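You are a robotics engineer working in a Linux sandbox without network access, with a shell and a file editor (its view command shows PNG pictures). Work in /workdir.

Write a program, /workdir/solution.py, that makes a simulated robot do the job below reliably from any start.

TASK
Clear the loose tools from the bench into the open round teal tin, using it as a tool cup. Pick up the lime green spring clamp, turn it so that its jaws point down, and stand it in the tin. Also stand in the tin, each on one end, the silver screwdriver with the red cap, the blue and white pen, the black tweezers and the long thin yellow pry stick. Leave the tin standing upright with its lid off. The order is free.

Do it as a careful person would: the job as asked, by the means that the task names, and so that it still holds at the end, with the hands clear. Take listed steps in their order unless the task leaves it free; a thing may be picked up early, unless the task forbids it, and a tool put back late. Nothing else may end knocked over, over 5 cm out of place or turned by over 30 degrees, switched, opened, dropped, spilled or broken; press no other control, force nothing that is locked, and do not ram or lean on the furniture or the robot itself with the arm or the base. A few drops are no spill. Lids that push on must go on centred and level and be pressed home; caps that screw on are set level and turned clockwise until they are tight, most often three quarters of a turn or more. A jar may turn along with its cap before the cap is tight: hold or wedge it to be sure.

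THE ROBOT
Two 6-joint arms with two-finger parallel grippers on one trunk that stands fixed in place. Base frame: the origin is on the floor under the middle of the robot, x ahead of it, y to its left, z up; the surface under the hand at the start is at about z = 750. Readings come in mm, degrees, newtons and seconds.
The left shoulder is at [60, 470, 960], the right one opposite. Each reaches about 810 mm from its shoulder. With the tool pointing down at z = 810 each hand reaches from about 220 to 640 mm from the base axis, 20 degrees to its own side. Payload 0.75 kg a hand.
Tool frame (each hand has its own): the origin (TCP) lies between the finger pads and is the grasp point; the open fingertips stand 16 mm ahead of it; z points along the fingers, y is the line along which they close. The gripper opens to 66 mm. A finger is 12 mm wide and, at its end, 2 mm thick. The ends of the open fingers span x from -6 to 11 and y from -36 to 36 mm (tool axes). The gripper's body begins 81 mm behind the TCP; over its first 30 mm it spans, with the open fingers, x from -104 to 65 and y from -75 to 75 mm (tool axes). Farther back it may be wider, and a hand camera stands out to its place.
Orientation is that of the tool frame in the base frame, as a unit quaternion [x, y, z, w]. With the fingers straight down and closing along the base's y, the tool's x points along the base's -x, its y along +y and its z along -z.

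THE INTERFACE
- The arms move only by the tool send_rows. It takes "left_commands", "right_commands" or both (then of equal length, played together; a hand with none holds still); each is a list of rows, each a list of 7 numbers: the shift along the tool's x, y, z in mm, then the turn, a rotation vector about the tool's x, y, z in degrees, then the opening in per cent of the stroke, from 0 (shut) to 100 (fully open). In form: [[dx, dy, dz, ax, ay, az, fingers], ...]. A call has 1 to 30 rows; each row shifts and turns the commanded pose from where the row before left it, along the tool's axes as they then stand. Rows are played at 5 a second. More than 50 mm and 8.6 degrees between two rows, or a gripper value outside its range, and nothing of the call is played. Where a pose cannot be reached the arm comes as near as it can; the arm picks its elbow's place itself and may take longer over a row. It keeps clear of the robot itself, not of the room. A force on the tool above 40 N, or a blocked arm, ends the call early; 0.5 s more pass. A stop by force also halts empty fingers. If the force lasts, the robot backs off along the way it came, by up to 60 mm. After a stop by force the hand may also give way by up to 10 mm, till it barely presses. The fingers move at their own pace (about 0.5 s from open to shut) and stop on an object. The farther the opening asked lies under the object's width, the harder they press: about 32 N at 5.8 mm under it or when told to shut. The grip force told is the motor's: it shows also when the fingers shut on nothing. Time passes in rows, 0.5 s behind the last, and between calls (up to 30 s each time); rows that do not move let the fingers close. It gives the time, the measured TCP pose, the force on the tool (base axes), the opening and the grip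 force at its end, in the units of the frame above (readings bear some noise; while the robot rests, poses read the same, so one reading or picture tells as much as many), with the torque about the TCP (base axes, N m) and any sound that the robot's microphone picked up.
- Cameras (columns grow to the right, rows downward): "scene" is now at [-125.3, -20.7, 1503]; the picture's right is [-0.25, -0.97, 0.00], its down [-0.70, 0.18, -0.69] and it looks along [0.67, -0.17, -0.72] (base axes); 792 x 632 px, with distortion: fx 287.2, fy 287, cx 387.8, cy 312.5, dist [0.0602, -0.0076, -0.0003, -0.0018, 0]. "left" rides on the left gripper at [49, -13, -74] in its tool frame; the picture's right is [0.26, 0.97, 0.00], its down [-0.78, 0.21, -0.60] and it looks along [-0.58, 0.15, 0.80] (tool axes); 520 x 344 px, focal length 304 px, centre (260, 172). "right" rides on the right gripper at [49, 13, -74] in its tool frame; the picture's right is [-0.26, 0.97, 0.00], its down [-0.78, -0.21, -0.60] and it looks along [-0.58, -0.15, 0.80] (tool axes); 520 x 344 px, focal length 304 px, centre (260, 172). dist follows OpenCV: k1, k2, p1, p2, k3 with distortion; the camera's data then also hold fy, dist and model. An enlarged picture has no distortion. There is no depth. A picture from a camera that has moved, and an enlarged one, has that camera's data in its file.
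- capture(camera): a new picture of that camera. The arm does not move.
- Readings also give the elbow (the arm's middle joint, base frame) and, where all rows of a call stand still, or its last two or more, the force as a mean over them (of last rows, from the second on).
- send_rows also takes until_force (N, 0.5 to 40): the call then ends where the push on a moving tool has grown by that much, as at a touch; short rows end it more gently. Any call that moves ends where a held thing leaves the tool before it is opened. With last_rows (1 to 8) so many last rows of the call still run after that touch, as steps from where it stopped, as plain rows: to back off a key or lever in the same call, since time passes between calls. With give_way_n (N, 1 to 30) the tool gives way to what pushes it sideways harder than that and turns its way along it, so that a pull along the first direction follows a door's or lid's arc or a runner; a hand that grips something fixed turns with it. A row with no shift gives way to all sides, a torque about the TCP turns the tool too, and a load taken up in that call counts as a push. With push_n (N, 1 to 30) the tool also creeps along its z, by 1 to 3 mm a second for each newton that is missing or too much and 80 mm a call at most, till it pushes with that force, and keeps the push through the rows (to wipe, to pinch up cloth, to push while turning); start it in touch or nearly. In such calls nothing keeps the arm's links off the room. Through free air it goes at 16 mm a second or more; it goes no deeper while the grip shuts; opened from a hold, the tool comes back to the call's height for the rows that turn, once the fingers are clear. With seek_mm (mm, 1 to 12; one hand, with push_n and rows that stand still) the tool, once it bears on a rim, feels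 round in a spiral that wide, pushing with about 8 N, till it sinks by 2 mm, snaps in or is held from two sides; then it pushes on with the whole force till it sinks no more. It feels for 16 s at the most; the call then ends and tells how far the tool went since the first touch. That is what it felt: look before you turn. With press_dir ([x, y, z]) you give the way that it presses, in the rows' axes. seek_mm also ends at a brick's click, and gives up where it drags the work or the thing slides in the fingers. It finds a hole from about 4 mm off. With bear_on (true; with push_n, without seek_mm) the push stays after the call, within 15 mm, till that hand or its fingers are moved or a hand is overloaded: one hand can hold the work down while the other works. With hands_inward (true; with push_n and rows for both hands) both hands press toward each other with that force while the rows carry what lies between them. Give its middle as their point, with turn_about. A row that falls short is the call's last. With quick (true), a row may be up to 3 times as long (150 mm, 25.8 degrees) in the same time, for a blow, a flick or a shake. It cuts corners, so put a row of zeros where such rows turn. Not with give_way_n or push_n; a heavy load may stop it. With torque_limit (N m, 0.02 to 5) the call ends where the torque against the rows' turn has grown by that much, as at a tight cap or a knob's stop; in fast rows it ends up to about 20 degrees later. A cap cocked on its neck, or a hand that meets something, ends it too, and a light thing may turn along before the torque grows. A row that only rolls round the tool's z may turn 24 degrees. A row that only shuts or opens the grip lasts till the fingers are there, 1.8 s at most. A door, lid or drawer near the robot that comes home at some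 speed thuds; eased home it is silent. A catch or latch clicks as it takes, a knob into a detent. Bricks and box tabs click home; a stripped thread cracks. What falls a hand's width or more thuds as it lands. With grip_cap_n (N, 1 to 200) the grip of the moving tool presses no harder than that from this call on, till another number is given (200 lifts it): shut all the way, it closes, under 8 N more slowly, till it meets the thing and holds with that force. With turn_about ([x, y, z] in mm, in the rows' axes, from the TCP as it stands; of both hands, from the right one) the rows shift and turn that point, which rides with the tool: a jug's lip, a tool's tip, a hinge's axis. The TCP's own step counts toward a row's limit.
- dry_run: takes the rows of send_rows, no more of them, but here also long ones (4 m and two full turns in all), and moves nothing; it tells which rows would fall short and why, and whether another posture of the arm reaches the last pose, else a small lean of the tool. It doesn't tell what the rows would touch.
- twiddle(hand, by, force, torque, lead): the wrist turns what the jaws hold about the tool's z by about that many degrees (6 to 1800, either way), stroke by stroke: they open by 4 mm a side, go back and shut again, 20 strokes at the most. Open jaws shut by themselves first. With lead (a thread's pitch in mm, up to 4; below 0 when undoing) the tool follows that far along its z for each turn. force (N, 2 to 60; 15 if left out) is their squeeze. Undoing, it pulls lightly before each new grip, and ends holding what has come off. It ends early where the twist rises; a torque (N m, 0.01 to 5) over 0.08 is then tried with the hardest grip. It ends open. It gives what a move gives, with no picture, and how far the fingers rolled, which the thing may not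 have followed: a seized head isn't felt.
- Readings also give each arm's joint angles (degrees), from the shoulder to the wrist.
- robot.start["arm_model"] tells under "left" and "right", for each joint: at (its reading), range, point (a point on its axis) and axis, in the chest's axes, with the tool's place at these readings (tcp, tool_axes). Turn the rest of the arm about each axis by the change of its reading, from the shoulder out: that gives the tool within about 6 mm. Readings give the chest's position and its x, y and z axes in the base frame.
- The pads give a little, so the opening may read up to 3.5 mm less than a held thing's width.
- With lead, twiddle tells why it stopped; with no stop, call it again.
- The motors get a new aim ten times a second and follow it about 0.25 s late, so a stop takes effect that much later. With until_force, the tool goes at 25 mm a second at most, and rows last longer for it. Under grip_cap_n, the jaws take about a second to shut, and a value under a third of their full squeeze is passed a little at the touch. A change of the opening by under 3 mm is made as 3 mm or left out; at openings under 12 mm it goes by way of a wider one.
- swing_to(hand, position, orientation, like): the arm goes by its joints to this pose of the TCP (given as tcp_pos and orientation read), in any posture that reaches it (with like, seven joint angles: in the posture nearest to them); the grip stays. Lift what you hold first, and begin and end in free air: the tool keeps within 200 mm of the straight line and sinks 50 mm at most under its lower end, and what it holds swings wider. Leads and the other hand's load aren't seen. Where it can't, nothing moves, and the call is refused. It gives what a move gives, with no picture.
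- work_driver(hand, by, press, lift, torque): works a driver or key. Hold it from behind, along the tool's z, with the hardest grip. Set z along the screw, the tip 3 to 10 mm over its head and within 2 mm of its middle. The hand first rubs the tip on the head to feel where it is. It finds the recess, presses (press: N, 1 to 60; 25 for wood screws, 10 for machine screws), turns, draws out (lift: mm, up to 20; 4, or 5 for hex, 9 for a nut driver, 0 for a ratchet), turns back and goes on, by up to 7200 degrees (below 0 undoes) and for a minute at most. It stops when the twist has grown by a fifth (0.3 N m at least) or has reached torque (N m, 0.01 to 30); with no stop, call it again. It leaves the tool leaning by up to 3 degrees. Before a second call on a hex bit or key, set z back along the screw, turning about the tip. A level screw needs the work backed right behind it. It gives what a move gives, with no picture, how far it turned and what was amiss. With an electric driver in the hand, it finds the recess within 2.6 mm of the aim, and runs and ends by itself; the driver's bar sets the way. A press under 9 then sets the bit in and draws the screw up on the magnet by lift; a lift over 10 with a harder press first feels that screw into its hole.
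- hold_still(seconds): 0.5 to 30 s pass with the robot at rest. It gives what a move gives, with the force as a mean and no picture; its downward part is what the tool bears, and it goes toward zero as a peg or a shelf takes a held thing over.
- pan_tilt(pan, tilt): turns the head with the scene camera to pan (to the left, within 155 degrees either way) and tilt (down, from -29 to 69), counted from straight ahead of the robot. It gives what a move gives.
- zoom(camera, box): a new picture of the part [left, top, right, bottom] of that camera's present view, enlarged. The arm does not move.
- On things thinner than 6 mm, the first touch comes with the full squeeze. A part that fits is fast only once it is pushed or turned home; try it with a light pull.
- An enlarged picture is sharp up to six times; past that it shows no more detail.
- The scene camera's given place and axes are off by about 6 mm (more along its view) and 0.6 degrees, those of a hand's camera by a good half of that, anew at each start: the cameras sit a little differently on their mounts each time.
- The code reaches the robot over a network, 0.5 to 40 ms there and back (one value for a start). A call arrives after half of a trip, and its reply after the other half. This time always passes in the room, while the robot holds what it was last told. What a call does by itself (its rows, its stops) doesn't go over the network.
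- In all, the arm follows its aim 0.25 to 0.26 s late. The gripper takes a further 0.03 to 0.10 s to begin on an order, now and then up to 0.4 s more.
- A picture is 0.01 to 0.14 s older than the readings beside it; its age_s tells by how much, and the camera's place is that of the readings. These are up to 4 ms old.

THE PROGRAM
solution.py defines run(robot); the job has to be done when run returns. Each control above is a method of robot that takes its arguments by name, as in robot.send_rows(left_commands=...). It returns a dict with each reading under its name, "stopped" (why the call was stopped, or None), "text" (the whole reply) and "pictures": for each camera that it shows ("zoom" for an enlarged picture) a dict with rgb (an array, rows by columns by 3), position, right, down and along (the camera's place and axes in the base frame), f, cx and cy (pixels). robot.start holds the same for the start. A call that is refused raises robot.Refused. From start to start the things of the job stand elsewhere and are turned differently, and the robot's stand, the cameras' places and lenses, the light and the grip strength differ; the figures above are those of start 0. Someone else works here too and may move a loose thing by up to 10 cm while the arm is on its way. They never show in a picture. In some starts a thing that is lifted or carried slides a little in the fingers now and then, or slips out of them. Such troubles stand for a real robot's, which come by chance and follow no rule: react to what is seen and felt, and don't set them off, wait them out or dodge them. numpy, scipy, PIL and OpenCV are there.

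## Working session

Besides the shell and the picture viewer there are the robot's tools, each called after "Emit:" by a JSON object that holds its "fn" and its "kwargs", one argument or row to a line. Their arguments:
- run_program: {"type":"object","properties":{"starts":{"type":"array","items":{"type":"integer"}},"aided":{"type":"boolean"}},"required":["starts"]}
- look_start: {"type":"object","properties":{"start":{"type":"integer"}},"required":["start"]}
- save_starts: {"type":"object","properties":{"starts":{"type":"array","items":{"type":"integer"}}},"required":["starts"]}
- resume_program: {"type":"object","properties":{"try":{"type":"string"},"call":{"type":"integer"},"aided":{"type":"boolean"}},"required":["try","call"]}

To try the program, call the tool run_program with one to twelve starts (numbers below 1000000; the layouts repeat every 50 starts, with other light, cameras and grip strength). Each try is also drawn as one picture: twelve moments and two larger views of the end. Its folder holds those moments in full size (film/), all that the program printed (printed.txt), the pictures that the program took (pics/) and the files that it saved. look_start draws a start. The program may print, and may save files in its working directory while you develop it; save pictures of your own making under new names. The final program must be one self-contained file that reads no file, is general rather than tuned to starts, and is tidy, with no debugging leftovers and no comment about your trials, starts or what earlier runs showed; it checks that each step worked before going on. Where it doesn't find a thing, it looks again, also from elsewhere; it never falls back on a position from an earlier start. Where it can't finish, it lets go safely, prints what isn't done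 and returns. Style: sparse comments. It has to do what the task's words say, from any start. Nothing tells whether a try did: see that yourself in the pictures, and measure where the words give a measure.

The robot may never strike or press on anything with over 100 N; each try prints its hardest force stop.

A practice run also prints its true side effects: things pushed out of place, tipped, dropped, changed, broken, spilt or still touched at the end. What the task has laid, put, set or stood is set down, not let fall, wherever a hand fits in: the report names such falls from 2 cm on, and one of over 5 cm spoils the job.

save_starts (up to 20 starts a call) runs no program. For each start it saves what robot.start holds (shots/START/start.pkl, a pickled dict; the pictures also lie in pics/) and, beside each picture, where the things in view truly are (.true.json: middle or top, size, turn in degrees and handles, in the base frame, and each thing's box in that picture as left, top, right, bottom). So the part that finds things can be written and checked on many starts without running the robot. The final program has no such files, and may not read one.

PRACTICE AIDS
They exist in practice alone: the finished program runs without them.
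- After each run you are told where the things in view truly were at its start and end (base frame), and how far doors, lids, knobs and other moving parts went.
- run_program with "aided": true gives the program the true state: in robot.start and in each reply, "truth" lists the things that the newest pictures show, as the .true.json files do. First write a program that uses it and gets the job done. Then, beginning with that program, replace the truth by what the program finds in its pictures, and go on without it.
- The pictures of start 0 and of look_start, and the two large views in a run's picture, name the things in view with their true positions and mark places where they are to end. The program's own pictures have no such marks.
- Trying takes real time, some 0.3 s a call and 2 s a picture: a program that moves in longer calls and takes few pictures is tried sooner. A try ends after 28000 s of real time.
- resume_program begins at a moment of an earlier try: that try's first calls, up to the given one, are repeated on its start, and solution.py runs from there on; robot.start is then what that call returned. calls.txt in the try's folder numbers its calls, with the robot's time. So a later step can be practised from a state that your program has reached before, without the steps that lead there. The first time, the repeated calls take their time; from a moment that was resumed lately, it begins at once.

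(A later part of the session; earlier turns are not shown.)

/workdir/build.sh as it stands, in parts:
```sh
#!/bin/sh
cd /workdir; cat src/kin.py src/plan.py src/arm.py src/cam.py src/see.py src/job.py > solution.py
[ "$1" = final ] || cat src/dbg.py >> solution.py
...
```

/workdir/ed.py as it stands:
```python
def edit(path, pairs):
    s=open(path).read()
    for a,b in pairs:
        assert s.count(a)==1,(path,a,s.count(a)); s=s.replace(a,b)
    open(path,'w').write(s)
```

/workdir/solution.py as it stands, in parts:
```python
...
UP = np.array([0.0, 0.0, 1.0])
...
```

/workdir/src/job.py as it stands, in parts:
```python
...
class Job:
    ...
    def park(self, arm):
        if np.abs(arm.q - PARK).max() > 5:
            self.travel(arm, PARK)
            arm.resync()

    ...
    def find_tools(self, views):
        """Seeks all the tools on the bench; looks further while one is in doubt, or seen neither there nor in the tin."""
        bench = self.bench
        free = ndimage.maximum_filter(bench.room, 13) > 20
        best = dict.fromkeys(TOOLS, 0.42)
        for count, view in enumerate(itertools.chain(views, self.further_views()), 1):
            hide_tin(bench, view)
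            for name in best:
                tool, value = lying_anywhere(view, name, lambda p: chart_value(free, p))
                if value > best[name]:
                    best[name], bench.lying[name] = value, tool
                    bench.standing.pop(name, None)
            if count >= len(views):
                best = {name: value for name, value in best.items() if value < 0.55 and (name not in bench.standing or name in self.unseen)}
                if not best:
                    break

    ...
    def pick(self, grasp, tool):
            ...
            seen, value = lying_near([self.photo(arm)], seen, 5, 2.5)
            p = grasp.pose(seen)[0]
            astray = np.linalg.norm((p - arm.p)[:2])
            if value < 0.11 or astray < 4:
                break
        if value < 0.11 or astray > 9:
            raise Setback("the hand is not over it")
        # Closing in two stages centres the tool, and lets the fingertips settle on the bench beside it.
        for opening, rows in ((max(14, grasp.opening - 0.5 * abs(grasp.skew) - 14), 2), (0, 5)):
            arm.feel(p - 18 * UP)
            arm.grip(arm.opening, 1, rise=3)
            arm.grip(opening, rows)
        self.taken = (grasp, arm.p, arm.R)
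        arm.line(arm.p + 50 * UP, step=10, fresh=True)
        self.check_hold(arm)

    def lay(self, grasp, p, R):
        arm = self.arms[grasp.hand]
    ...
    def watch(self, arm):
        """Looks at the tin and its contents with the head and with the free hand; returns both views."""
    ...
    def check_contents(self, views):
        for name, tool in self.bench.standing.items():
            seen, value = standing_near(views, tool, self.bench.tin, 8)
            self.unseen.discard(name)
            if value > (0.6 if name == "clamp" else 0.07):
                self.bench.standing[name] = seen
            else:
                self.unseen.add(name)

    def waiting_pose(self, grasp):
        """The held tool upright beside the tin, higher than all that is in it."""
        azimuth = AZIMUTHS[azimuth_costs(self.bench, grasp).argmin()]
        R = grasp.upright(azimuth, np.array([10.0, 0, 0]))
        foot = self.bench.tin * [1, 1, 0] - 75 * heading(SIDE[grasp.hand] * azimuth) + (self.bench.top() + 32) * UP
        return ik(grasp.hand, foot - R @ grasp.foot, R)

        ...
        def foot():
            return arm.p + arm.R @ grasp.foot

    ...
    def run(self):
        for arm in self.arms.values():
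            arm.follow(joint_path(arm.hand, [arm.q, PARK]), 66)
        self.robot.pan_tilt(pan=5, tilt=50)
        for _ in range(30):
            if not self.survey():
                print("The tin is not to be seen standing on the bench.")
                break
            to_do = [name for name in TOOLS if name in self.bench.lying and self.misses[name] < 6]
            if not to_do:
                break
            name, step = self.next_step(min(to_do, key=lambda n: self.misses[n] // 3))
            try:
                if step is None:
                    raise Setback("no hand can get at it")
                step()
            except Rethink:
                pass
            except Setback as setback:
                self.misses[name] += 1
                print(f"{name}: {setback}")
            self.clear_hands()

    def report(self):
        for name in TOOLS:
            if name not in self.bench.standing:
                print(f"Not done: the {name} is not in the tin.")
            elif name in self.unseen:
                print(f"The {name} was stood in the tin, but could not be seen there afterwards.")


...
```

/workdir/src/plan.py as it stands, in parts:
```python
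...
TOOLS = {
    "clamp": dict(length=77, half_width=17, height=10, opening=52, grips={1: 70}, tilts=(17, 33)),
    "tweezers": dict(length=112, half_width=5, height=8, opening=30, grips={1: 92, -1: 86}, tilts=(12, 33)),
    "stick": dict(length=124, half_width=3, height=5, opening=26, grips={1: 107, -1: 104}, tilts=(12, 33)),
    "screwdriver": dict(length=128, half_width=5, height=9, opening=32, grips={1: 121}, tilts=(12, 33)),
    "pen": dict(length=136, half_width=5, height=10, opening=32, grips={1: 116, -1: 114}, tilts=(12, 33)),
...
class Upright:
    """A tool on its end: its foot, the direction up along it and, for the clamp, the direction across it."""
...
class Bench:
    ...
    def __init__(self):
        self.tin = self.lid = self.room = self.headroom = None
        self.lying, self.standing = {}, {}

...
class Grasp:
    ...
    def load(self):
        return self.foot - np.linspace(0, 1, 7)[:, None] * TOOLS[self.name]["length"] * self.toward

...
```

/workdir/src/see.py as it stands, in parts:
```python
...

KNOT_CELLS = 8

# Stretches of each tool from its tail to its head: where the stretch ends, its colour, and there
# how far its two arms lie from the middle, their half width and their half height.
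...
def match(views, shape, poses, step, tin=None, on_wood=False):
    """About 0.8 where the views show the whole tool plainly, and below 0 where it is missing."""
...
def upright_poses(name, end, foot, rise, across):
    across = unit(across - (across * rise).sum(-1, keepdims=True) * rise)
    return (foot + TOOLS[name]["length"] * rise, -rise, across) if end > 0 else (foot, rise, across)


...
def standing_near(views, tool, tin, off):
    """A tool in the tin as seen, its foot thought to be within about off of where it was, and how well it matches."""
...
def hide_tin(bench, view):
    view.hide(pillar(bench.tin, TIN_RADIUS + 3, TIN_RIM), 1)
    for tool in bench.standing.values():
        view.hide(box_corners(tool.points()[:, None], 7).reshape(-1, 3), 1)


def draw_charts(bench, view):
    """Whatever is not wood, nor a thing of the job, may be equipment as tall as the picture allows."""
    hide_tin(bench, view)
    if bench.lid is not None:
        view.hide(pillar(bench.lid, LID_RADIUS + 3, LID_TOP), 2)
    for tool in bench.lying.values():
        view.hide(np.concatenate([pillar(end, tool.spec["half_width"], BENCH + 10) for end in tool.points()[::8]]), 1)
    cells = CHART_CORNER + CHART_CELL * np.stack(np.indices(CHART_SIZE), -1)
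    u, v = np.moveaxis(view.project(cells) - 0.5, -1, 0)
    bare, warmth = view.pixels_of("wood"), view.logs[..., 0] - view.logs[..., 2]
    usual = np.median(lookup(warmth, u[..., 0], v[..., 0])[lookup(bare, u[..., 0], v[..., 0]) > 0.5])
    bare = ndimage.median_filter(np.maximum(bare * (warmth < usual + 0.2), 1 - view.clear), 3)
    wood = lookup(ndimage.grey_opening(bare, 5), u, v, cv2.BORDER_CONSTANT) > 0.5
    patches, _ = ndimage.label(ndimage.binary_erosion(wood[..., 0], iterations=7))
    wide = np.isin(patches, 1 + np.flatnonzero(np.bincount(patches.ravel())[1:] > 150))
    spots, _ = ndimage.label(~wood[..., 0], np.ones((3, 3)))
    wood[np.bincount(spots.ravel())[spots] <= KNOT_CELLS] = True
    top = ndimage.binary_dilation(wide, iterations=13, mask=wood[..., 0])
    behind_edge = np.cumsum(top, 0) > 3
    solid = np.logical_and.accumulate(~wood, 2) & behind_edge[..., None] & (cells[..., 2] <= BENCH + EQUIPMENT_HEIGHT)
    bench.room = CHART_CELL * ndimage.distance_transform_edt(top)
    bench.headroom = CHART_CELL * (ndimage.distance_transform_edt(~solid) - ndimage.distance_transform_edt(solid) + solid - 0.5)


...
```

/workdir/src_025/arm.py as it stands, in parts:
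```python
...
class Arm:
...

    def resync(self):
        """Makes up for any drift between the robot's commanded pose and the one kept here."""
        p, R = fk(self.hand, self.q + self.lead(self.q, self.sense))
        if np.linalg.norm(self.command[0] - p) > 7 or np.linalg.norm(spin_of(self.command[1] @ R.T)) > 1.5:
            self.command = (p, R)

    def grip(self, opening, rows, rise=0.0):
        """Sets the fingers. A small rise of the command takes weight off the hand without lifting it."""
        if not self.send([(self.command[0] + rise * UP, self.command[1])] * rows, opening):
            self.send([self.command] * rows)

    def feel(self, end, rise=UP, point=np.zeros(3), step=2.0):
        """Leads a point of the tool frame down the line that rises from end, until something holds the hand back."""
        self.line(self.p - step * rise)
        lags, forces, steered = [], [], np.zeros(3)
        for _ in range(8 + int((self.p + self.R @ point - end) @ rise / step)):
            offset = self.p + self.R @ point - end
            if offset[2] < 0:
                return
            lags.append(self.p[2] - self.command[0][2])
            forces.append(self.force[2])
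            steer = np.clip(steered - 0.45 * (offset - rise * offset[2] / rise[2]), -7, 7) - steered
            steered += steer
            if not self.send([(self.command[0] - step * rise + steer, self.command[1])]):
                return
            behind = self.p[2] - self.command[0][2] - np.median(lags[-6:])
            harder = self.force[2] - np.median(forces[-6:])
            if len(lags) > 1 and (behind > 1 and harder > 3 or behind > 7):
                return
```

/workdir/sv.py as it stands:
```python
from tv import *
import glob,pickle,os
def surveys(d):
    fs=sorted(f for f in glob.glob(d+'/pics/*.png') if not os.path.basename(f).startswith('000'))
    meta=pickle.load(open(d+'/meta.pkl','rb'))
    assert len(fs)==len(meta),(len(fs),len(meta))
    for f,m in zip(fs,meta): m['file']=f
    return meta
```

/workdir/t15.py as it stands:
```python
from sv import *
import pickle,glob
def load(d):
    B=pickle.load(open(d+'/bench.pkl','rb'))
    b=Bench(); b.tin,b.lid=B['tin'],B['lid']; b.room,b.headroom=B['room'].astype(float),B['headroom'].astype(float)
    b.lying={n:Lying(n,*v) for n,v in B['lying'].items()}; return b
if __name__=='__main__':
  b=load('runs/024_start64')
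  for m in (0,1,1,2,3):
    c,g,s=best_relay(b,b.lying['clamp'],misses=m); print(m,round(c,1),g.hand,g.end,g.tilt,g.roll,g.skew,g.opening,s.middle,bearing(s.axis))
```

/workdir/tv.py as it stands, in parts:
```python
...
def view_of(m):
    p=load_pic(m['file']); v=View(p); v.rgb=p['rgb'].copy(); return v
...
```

View /workdir/v/a.png

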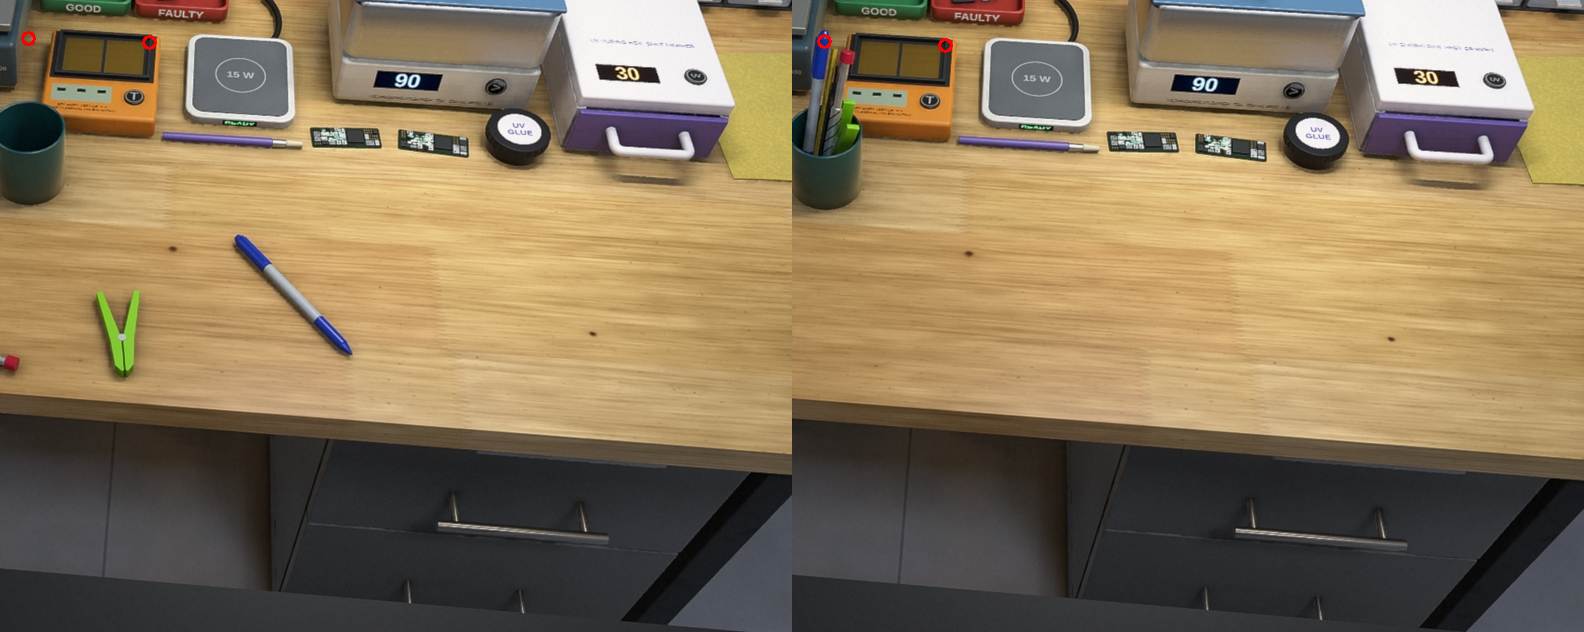

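```bash
cd /workdir && cp -r src src_029 && cat > t25.py <<'E'
"""present / absent scores of tools in the tin"""
from t15 import *
import sys
ENDS=dict(tweezers=1,stick=1,screwdriver=1,pen=1)
def per_view(views,t,tin):
    poses=upright_poses(t.name,t.end,t.foot[None],t.rise[None],t.across[None])
    return [float(match([v],t.name,poses,2.5,tin)[0]) for v in views]
out=[]
for d in sys.argv[1:]:
    M=surveys(d); last={}
    idx=[k for k,m in enumerate(M) if any(f['tag']=='standing' for f in m.get('fits',[]))]
    for f in M[idx[-1]]['fits']:
        if f['tag']=='standing': last[f['tool']['name']]=f['tool']
    for i in idx:
        F=[f for f in M[i]['fits'] if f['tag']=='standing']
        j=max(k for k in range(i) if M[k]['file'].endswith('zoom.png'))
        views=[view_of(M[j]),view_of(M[i])]
        for v,c in zip(views,F[0]['cam']): v.position,v.axes=c
        have={f['tool']['name']:f for f in F}; tin=F[0]['tin']
        for n in ENDS:
            if n in have:
                t=have[n]['tool']; t=Upright(n,t['end'],t['foot'],t['rise'],t['across']); pv=per_view(views,t,tin)
                out.append((d,i,n,1,(np.mean(pv)+min(pv))/2,*pv))
            elif n in last and i in idx[1::2]:
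                t=last[n]; t=Upright(n,t['end'],t['foot'],t['rise'],t['across'])
                t,val=standing_near(views,t,tin,8); pv=per_view(views,t,tin)
                out.append((d,i,n,0,(np.mean(pv)+min(pv))/2,*pv))
pickle.dump(out,open('v/pa.pkl','wb'))
for n in ENDS:
    for p in (1,0):
        a=np.array([o[4:] for o in out if o[2]==n and o[3]==p])
        if not len(a): continue
        q=[0,5,25,50] if p else [100,95,75,50]
        print(n,p,len(a),'both',np.percentile(a[:,0],q).round(2).tolist(),'max',np.percentile(a[:,1:].max(1),q).round(2).tolist(),'mean',np.percentile(a[:,1:].mean(1),q).round(2).tolist())
E
time python t25.py runs/029_start* runs/028_start*
```

```text
tweezers 1 78 both [-0.17, -0.01, 0.14, 0.21] max [-0.12, 0.08, 0.24, 0.29] mean [-0.15, 0.04, 0.16, 0.23]
tweezers 0 11 both [0.13, 0.11, 0.09, 0.05] max [0.15, 0.15, 0.14, 0.09] mean [0.13, 0.12, 0.11, 0.06]
stick 1 60 both [-0.17, -0.1, 0.12, 0.22] max [-0.05, 0.07, 0.28, 0.39] mean [-0.11, -0.02, 0.16, 0.28]
stick 0 24 both [-0.03, -0.04, -0.04, -0.04] max [-0.03, -0.03, -0.04, -0.04] mean [-0.03, -0.04, -0.04, -0.04]
screwdriver 1 36 both [-0.05, 0.0, 0.1, 0.19] max [0.0, 0.07, 0.23, 0.33] mean [-0.01, 0.03, 0.16, 0.25]
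screwdriver 0 36 both [0.0, -0.02, -0.04, -0.05] max [0.12, 0.07, -0.03, -0.04] mean [0.04, -0.0, -0.04, -0.05]
pen 1 12 both [0.03, 0.08, 0.17, 0.2] max [0.12, 0.15, 0.25, 0.36] mean [0.1, 0.11, 0.19, 0.25]
pen 0 48 both [0.18, 0.16, -0.03, -0.04] max [0.23, 0.21, 0.0, -0.04] mean [0.19, 0.17, -0.02, -0.04]
real	0m51.374s
user	0m52.407s
sys	0m1.289s
```

```bash
cd /workdir && python ev.py runs/029_start* runs/028_start*; python - <<'E'
import pickle
for o in pickle.load(open('v/pa.pkl','rb')):
    if o[3] and o[4]<0.07 or not o[3] and o[4]>0.07: print(o[0][5:],o[1],o[2],o[3],['%.2f'%x for x in o[4:]])
E
```

```text
029_start26 claR claR <12:tight right 130.55 3.00 3.00> z8 tweL z-2 stiL z-6 relay scrR scrR z6 penR z10 <409:scr 0.05> t=494
029_start27 claL z7 tweR z1 stiL z2 scrL z9 penR z8 <370:scr 0.06> t=448
029_start28 claL z7 tweL z4 stiL z5 scrR z4 relay penR penR z5 t=480
029_start29 relay claL relay claL claL z8 tweL z6 stiL z6 scrL z7 penR z1 t=461
029_start30 relay claR claR <92:nofeel> z8 tweL z5 stiL <<194:STOP (left hand): the force on the tool passed its limit>> z0 scrL z4 <310:sti 0.07> penR z5 t=440
029_start31 relay claL claL z9 tweL z1 <<193:no hand can get at it>> <207:resync> stiL z2 <<305:no hand can get at it>> <<325:no hand can get at it>> scrL z4 relay penR penL z-2 <<553:no hand can get at it>> <<556:no hand can get at it>> <<559:no hand can get at it>> t=699
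029_start32 relay claR claL z9 tweL <138:held 0.26> z3 <175:twe 0.06> stiL <222:twe 0.03> z4 relay scrR scrL z2 relay penR penL <452:held 0.27> z-0 t=594
029_start33 relay claR claL z7 tweL z3 stiL z4 scrL <<292:STOP (left hand): the force on the tool passed its limit>> z-2 penR z5 t=469
028_start14 relay claR relay claL claL z9 tweL z0 stiL z2 scrL z2 relay penR penL z1 t=547
028_start20 relay claR <20:tight right 141.02 3.00 5.49> <22:tight right 5.49 5.49 136.68> relay claR <40:tight right 141.54 3.00 5.49> claL z6 relay tweL tweL z0 stiL z3 relay scrL scrL z1 penR z-3 t=678
028_start25 claR z8 relay tweL tweL z3 stiL z-1 scrL z10 penR z3 t=454
028_start64 relay claR relay claR <<30:STOP (right hand): the force on the tool passed its limit>> claL z6 tweL z1 stiL z1 scrL z3 relay penR <389:resync> penL z1 t=528
029_start26 55 tweezers 1 ['0.05', '0.14', '0.01']
029_start26 68 tweezers 1 ['0.01', '-0.04', '0.15']
029_start26 74 screwdriver 1 ['0.07', '0.44', '-0.06']
029_start27 19 tweezers 0 ['0.13', '0.12', '0.13']
029_start27 25 tweezers 1 ['-0.11', '-0.13', '-0.06']
029_start27 38 tweezers 1 ['-0.01', '-0.11', '0.30']
029_start27 38 stick 1 ['-0.17', '-0.24', '0.04']
029_start27 51 stick 1 ['-0.07', '-0.13', '0.13']
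029_start27 59 tweezers 1 ['-0.17', '-0.19', '-0.12']
029_start27 59 stick 1 ['-0.16', '-0.24', '0.07']
029_start27 59 pen 0 ['0.12', '0.22', '0.09']
029_start27 65 screwdriver 1 ['0.06', '0.09', '0.06']
029_start29 62 stick 1 ['0.05', '0.22', '-0.01']
029_start29 75 stick 1 ['0.03', '0.25', '-0.05']
029_start29 75 screwdriver 1 ['-0.01', '0.00', '-0.02']
029_start30 25 tweezers 0 ['0.10', '0.08', '0.15']
029_start30 31 tweezers 1 ['0.03', '0.08', '0.02']
029_start30 44 tweezers 1 ['-0.02', '-0.05', '0.08']
029_start30 57 stick 1 ['0.05', '0.34', '-0.04']
029_start32 46 tweezers 1 ['0.05', '0.23', '-0.01']
029_start32 52 tweezers 1 ['0.04', '0.25', '-0.03']
029_start32 52 stick 1 ['-0.03', '0.28', '-0.13']
029_start32 71 tweezers 1 ['0.04', '0.05', '0.03']
029_start33 30 tweezers 1 ['-0.07', '0.21', '-0.16']
029_start33 51 tweezers 1 ['0.05', '0.27', '-0.02']
029_start33 51 stick 1 ['-0.14', '-0.16', '-0.05']
029_start33 64 tweezers 1 ['-0.01', '-0.13', '0.35']
029_start33 64 stick 1 ['-0.10', '-0.23', '0.30']
029_start33 64 pen 0 ['0.15', '0.14', '0.16']
028_start14 29 tweezers 0 ['0.09', '0.15', '0.06']
028_start14 62 stick 1 ['0.02', '0.14', '-0.02']
028_start14 74 pen 0 ['0.16', '0.23', '0.14']
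028_start20 111 tweezers 1 ['0.02', '0.10', '-0.01']
028_start20 111 stick 1 ['-0.05', '-0.08', '0.05']
028_start20 111 screwdriver 1 ['-0.05', '-0.09', '0.07']
028_start20 111 pen 0 ['0.18', '0.17', '0.20']
028_start20 117 screwdriver 1 ['0.00', '0.27', '-0.08']
028_start25 24 tweezers 0 ['0.10', '0.08', '0.15']
028_start64 76 pen 0 ['0.16', '0.22', '0.14']
028_start64 82 screwdriver 1 ['0.03', '0.02', '0.07']
028_start64 82 pen 1 ['0.03', '-0.04', '0.25']
```

```bash
cd /workdir && for n in pen stick screwdriver tweezers; do echo $n $(cat runs/02[4-9]_start*/log.txt | awk -v n=$n '$2=="in" && $3==n {print $4}' | sort -n | head -12); done; cat > /tmp/e.py <<'E'
from ed import edit
edit('src/plan.py',[
("self.tin = self.lid = self.room = self.headroom = None","self.tin = self.lid = self.bare = self.room = self.headroom = None"),
])
edit('src/see.py',[
("KNOT_CELLS = 8\n","KNOT_CELLS = 8\nSEEN_IN_TIN = {\"clamp\": 0.6, \"tweezers\": 0.07, \"stick\": 0.02, \"screwdriver\": 0.03, \"pen\": 0.09}\n"),
('''    """Whatever is not wood, nor a thing of the job, may be equipment as tall as the picture allows."""
    hide_tin(bench, view)
''','''    """Whatever is not wood, nor a thing of the job, may be equipment as tall as the picture allows.
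    What the tools in the tin screen off is taken from the last picture with the tin empty."""
    hide_tin(bench, view)
    screened = view.clear == 0
'''),
('''1 - view.clear), 3)
''','''1 - view.clear), 3)
    if bench.standing:
        bare[screened] = bench.bare[screened]
    else:
        bench.bare = bare
'''),
])
edit('src/arm.py',[
('''    def resync(self):''','''    def lag(self):
        return self.p[2] - self.command[0][2]

    def resync(self):'''),
("lags.append(self.p[2] - self.command[0][2])","lags.append(self.lag())"),
("behind = self.p[2] - self.command[0][2] - np.median(lags[-6:])","behind = self.lag() - np.median(lags[-6:])"),
])
edit('src/job.py',[
('''        best = dict.fromkeys(TOOLS, 0.42)
''','''        best = {name: 0.55 if name in bench.standing and name not in self.unseen else 0.42 for name in TOOLS}
'''),
('''        for opening, rows in ((max(14, grasp.opening - 0.5 * abs(grasp.skew) - 14), 2), (0, 5)):
            arm.feel(p - 18 * UP)
            arm.grip(arm.opening, 1, rise=3)
            arm.grip(opening, rows)
''','''        arm.feel(p - 18 * UP)
        light_touch = arm.lag() - 3
        arm.grip(arm.opening, 1, rise=3)
        arm.grip(max(14, grasp.opening - 0.5 * abs(grasp.skew) - 14), 2)
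        arm.feel(p - 18 * UP)
        arm.grip(arm.opening, 1, rise=np.clip(arm.lag() - light_touch, 3, 8))
        arm.grip(0, 5)
'''),
("value > (0.6 if name == \"clamp\" else 0.07)","value > SEEN_IN_TIN[name]"),
('''    def waiting_pose(self, grasp):''','''    def look_in_again(self):
        """Looks into the tin with each hand in turn, while a tool has not been seen there."""
        for arm in self.arms.values():
            doubtful = self.unseen & set(self.bench.standing)
            if doubtful:
                self.watch(arm)
                self.unseen &= doubtful
                self.park(arm)

    def waiting_pose(self, grasp):'''),
('''            if not to_do:
                break
''','''            if not to_do:
                self.look_in_again()
                break
'''),
('print(f"Not done: the {name} is not in the tin.")','print(f"Not done: standing the {name} in the tin.")'),
('print(f"The {name} was stood in the tin, but could not be seen there afterwards.")','print(f"In doubt: stood the {name} in the tin, but the last look did not confirm it.")'),
])
E
PYTHONPATH=. python /tmp/e.py && ./build.sh final && wc solution.py
```

```text
pen 0.12 0.16 0.17 0.17 0.17 0.18 0.20 0.20 0.20 0.21 0.24 0.25
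stick 0.04 0.06 0.07 0.08 0.09 0.09 0.10 0.10 0.11 0.11 0.13 0.13
screwdriver -0.06 -0.05 0.02 0.05 0.06 0.07 0.08 0.08 0.09 0.09 0.09 0.10
tweezers 0.03 0.06 0.06 0.08 0.09 0.10 0.10 0.11 0.13 0.13 0.13 0.13
 1468  9316 72388 solution.py
```

Emit:
{"fn": "run_program", "kwargs": {
  "starts": [81,76,83,80]
}}

```text
start 81: the program ran to its end; ended at 502 s after 436 calls; force stops 0; side effects: none; picture: runs/030_start81/film.png
truly, at the start (base frame, mm): lime spring clamp middle [405.0, 29.0, 755.0], turned 8.0 degrees; teal tin top [562.0, 107.0, 754.0], turned 101.0 degrees; red capped screwdriver middle [389.0, 161.0, 755.0], turned -105.0 degrees; blue pen middle [457.0, -109.0, 755.0], turned -141.0 degrees; black tweezers middle [499.0, 240.0, 754.0], turned 9.0 degrees; yellow pry stick middle [408.0, 416.0, 752.0], turned -64.0 degrees; teal tin lid middle [550.0, 380.0, 755.0], turned -90.0 degrees; black tweezers leg middle [499.0, 236.0, 754.0], turned to -0.0 degrees (shut 0.0, open 4.0); clamp arm middle [407.0, 13.0, 755.0], turned to -0.0 degrees (shut 0.0, open 28.0); red capped screwdriver swivel middle [373.0, 99.0, 755.0], turned to -0.0 degrees (shut 0.0, open 360.0); heating plate switch middle [663.0, 310.0, 782.0], turned to -9.0 degrees (shut -9.0, open 9.0); shielded earpiece speaker middle [647.0, 380.0, 754.0], turned -88.0 degrees; clear mixed flex bag middle [673.0, 382.0, 754.0]; slim earpiece speaker middle [675.0, 381.0, 753.0], turned -91.0 degrees; teal tin middle [562.0, 107.0, 781.0], turned 101.0 degrees; charging port middle [696.0, 382.0, 754.0], turned 91.0 degrees
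truly, at the end (base frame, mm): lime spring clamp middle [571.0, 92.0, 791.0], turned -53.0 degrees; teal tin top [561.0, 105.0, 754.0], turned 99.0 degrees; red capped screwdriver middle [575.0, 113.0, 803.0], turned -7.0 degrees; blue pen middle [577.0, 121.0, 817.0], turned 168.0 degrees; black tweezers middle [571.0, 99.0, 798.0], turned 176.0 degrees; yellow pry stick middle [576.0, 107.0, 802.0], turned -6.0 degrees; squeezed glue tube middle [498.0, 644.0, 757.0], turned -90.0 degrees; teal tin lid middle [550.0, 380.0, 755.0], turned -90.0 degrees; blue test board middle [623.0, 544.0, 757.0], turned -44.0 degrees; curing button middle [670.0, -440.0, 813.0], slid to -0.0 (shut 0.0, open 2.0); pink pick middle [592.0, 670.0, 761.0], turned -28.0 degrees; right white box middle [592.0, 682.0, 778.0], turned -93.0 degrees; shielded earpiece speaker middle [647.0, 380.0, 754.0], turned -88.0 degrees; removed phone display middle [624.0, 719.0, 807.0], turned -128.0 degrees
truly, parts that move: black tweezers leg turns from 0 (shut) to 4 (open) degrees: -0 at the start, -0 to 3.9 on the way, 0.1 at the end; clamp arm turns from 0 (shut) to 28 (open) degrees: -0 at the start, -0 to 28 on the way, -0 at the end; red capped screwdriver swivel turns from 0 (shut) to 360 (open) degrees: -0 at the start, -1.8 to 2.8 on the way, 2.8 at the end; heating plate switch turns from -9 (shut) to 9 (open) degrees: -9 at the start, -9 to -9 on the way, -9 at the end; test button slides from 0 (shut) to 2 (open) mm: -0 at the start, -0 to -0 on the way, -0 at the end; curing button slides from 0 (shut) to 2 (open) mm: -0 at the start, -0 to -0 on the way, -0 at the end; heat dial turns from 0 (shut) to 180 (open) degrees: 0 at the start, 0 to 0 on the way, 0 at the end

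start 76: the program ran to its end; ended at 495 s after 431 calls; force stops 0; side effects: none; picture: runs/030_start76/film.png
truly, at the start (base frame, mm): lime spring clamp middle [515.0, -105.0, 755.0], turned -106.0 degrees; teal tin top [424.0, 48.0, 754.0], turned 52.0 degrees; red capped screwdriver middle [346.0, -62.0, 755.0], turned 88.0 degrees; blue pen middle [459.0, -286.0, 755.0], turned 80.0 degrees; black tweezers middle [402.0, 138.0, 754.0], turned -170.0 degrees; yellow pry stick middle [378.0, 252.0, 752.0], turned -164.0 degrees; teal tin middle [424.0, 48.0, 781.0], turned 52.0 degrees; black tweezers leg middle [402.0, 142.0, 754.0], turned to -0.0 degrees (shut 0.0, open 4.0); clamp arm middle [500.0, -100.0, 755.0], turned to -0.0 degrees (shut 0.0, open 28.0); teal tin lid middle [500.0, 280.0, 755.0], turned -90.0 degrees; glue brush middle [570.0, -162.0, 754.0], turned -90.0 degrees; heat dial middle [603.0, 64.0, 779.0], turned to 0.0 degrees (shut 0.0, open 180.0); heating plate switch middle [613.0, 210.0, 782.0], turned to -9.0 degrees (shut -9.0, open 9.0); test button middle [595.0, -75.0, 773.0], slid to -0.0 (shut 0.0, open 2.0); logic board middle [585.0, -260.0, 751.0], turned -86.0 degrees; shielded earpiece speaker middle [597.0, 280.0, 754.0], turned -88.0 degrees
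truly, at the end (base frame, mm): lime spring clamp middle [417.0, 60.0, 793.0], turned 63.0 degrees; teal tin top [425.0, 46.0, 754.0], turned 53.0 degrees; red capped screwdriver middle [420.0, 49.0, 808.0], turned 85.0 degrees; blue pen middle [447.0, 39.0, 814.0], turned -149.0 degrees; black tweezers middle [435.0, 47.0, 798.0], turned -172.0 degrees; yellow pry stick middle [442.0, 44.0, 804.0], turned -167.0 degrees; squeezed glue tube middle [448.0, 544.0, 757.0], turned -90.0 degrees; right white box middle [542.0, 581.0, 778.0], turned -93.0 degrees; white film scrap middle [471.0, 690.0, 763.0], turned -60.0 degrees; removed phone display middle [574.0, 619.0, 807.0], turned -128.0 degrees; large foam tray middle [471.0, 698.0, 761.0], turned -95.0 degrees; white tablet frame middle [461.0, 703.0, 753.0], turned -96.0 degrees; white film scrap middle [496.0, 689.0, 763.0], turned -62.0 degrees; curing button middle [620.0, -540.0, 813.0], slid to -0.0 (shut 0.0, open 2.0); blue test board middle [573.0, 444.0, 757.0], turned -45.0 degrees; glue pot lid middle [588.0, -403.0, 766.0], turned -90.0 degrees
truly, parts that move: black tweezers leg turns from 0 (shut) to 4 (open) degrees: -0 at the start, -0 to 3.9 on the way, -0 at the end; clamp arm turns from 0 (shut) to 28 (open) degrees: -0 at the start, -0 to 28 on the way, -0 at the end; heat dial turns from 0 (shut) to 180 (open) degrees: 0 at the start, 0 to 0 on the way, 0 at the end; heating plate switch turns from -9 (shut) to 9 (open) degrees: -9 at the start, -9 to -9 on the way, -9 at the end; test button slides from 0 (shut) to 2 (open) mm: -0 at the start, -0 to -0 on the way, -0 at the end; curing button slides from 0 (shut) to 2 (open) mm: -0 at the start, -0 to -0 on the way, -0 at the end;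 red capped screwdriver swivel turns from 0 (shut) to 360 (open) degrees: -0 at the start, -0 to 45.2 on the way, 30.2 at the end; cleaner start button slides from 0 (shut) to 2 (open) mm: -0 at the start, -0 to -0 on the way, -0 at the end

start 83: the program ran to its end; ended at 458 s after 401 calls; force stops 0; side effects: none; picture: runs/030_start83/film.png
truly, at the start (base frame, mm): lime spring clamp middle [456.0, -23.0, 755.0], turned -67.0 degrees; teal tin top [437.0, 149.0, 754.0], turned -63.0 degrees; red capped screwdriver middle [330.0, 193.0, 755.0], turned 106.0 degrees; blue pen middle [361.0, -99.0, 755.0], turned 172.0 degrees; black tweezers middle [530.0, 270.0, 754.0], turned -50.0 degrees; yellow pry stick middle [342.0, 337.0, 752.0], turned 152.0 degrees; teal tin lid middle [500.0, 380.0, 755.0], turned -90.0 degrees; black tweezers leg middle [526.0, 268.0, 754.0], turned to -0.0 degrees (shut 0.0, open 4.0); teal tin middle [437.0, 149.0, 781.0], turned -63.0 degrees; heating plate switch middle [613.0, 310.0, 782.0], turned to -9.0 degrees (shut -9.0, open 9.0); shielded earpiece speaker middle [597.0, 380.0, 754.0], turned -88.0 degrees; clamp arm middle [441.0, -29.0, 755.0], turned to -0.0 degrees (shut 0.0, open 28.0); clear mixed flex bag middle [623.0, 382.0, 754.0]; heat dial middle [603.0, 164.0, 779.0], turned to 0.0 degrees (shut 0.0, open 180.0); slim earpiece speaker middle [625.0, 381.0, 753.0], turned -91.0 degrees; charging port middle [646.0, 382.0, 754.0], turned 91.0 degrees
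truly, at the end (base frame, mm): lime spring clamp middle [443.0, 135.0, 792.0], turned -89.0 degrees; teal tin top [437.0, 149.0, 754.0], turned -63.0 degrees; red capped screwdriver middle [451.0, 149.0, 803.0], turned -30.0 degrees; blue pen middle [447.0, 154.0, 819.0], turned 111.0 degrees; black tweezers middle [444.0, 141.0, 798.0], turned 153.0 degrees; yellow pry stick middle [425.0, 166.0, 806.0], turned -98.0 degrees; teal tin lid middle [500.0, 380.0, 755.0], turned -90.0 degrees; squeezed glue tube middle [448.0, 644.0, 757.0], turned -90.0 degrees; blue test board middle [573.0, 544.0, 757.0], turned -45.0 degrees; curing button middle [620.0, -440.0, 813.0], slid to -0.0 (shut 0.0, open 2.0); right white box middle [542.0, 681.0, 778.0], turned -93.0 degrees; shielded earpiece speaker middle [597.0, 380.0, 754.0], turned -88.0 degrees; removed phone display middle [574.0, 719.0, 807.0], turned -128.0 degrees; glue pot lid middle [588.0, -303.0, 766.0], turned -90.0 degrees; slim earpiece speaker middle [625.0, 381.0, 753.0], turned -91.0 degrees; clear mixed flex bag middle [623.0, 382.0, 754.0]
truly, parts that move: black tweezers leg turns from 0 (shut) to 4 (open) degrees: -0 at the start, -0 to 3.9 on the way, -0 at the end; heating plate switch turns from -9 (shut) to 9 (open) degrees: -9 at the start, -9 to -9 on the way, -9 at the end; clamp arm turns from 0 (shut) to 28 (open) degrees: -0 at the start, -0 to 28 on the way, -0 at the end; heat dial turns from 0 (shut) to 180 (open) degrees: 0 at the start, 0 to 0 on the way, 0 at the end; test button slides from 0 (shut) to 2 (open) mm: -0 at the start, -0 to -0 on the way, -0 at the end; curing button slides from 0 (shut) to 2 (open) mm: -0 at the start, -0 to -0 on the way, -0 at the end; red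 capped screwdriver swivel turns from 0 (shut) to 360 (open) degrees: -0 at the start, -4.2 to 1.1 on the way, -3 at the end

start 80: the program ran to its end; ended at 447 s after 379 calls; force stops 0; side effects: none; picture: runs/030_start80/film.png
truly, at the start (base frame, mm): lime spring clamp middle [559.0, -9.0, 755.0], turned -7.0 degrees; teal tin top [487.0, 85.0, 754.0], turned 47.0 degrees; red capped screwdriver middle [397.0, 129.0, 755.0], turned -88.0 degrees; blue pen middle [378.0, -37.0, 755.0], turned 65.0 degrees; black tweezers middle [510.0, 279.0, 754.0], turned 161.0 degrees; yellow pry stick middle [396.0, 335.0, 752.0], turned -116.0 degrees; black tweezers leg middle [512.0, 283.0, 754.0], turned to -0.0 degrees (shut 0.0, open 4.0); teal tin lid middle [550.0, 380.0, 755.0], turned -90.0 degrees; teal tin middle [487.0, 85.0, 781.0], turned 47.0 degrees; heating plate switch middle [663.0, 310.0, 782.0], turned to -9.0 degrees (shut -9.0, open 9.0); shielded earpiece speaker middle [647.0, 380.0, 754.0], turned -88.0 degrees; curing button middle [670.0, -440.0, 813.0], slid to -0.0 (shut 0.0, open 2.0); heat dial middle [653.0, 164.0, 779.0], turned to 0.0 degrees (shut 0.0, open 180.0); clear mixed flex bag middle [673.0, 382.0, 754.0]; slim earpiece speaker middle [675.0, 381.0, 753.0], turned -91.0 degrees; yellow microfibre cloth middle [698.0, -562.0, 751.0], its own corners [[616.0, -483.0, 751.0], [619.0, -640.0, 751.0], [776.0, -640.0, 751.0], [773.0, -482.0, 751.0]], 100% lying open
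truly, at the end (base frame, mm): lime spring clamp middle [484.0, 101.0, 789.0], turned 161.0 degrees; teal tin top [486.0, 85.0, 754.0], turned 46.0 degrees; red capped screwdriver middle [496.0, 76.0, 802.0], turned -12.0 degrees; blue pen middle [497.0, 66.0, 813.0], turned 165.0 degrees; black tweezers middle [498.0, 89.0, 798.0], turned -10.0 degrees; yellow pry stick middle [500.0, 82.0, 802.0], turned -12.0 degrees; squeezed glue tube middle [498.0, 644.0, 757.0], turned -90.0 degrees; teal tin lid middle [550.0, 380.0, 755.0], turned -90.0 degrees; blue test board middle [623.0, 544.0, 757.0], turned -45.0 degrees; pink pick middle [592.0, 670.0, 761.0], turned -28.0 degrees; curing button middle [670.0, -440.0, 813.0], slid to -0.0 (shut 0.0, open 2.0); right white box middle [592.0, 681.0, 778.0], turned -93.0 degrees; shielded earpiece speaker middle [647.0, 380.0, 754.0], turned -88.0 degrees; removed phone display middle [624.0, 719.0, 807.0], turned -128.0 degrees
truly, parts that move: black tweezers leg turns from 0 (shut) to 4 (open) degrees: -0 at the start, -0 to 3.9 on the way, -0 at the end; heating plate switch turns from -9 (shut) to 9 (open) degrees: -9 at the start, -9 to -9 on the way, -9 at the end; curing button slides from 0 (shut) to 2 (open) mm: -0 at the start, -0 to -0 on the way, -0 at the end; heat dial turns from 0 (shut) to 180 (open) degrees: 0 at the start, 0 to 0 on the way, 0 at the end; clamp arm turns from 0 (shut) to 28 (open) degrees: -0 at the start, -0 to 28 on the way, -0 at the end; test button slides from 0 (shut) to 2 (open) mm: -0 at the start, -0 to -0 on the way, -0 at the end; red capped screwdriver swivel turns from 0 (shut) to 360 (open) degrees: -0 at the start, -0 to 23.5 on the way, 23.5 at the end; cleaner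 start button slides from 0 (shut) to 2 (open) mm: -0 at the start, -0 to -0 on the way, -0 at the end
```

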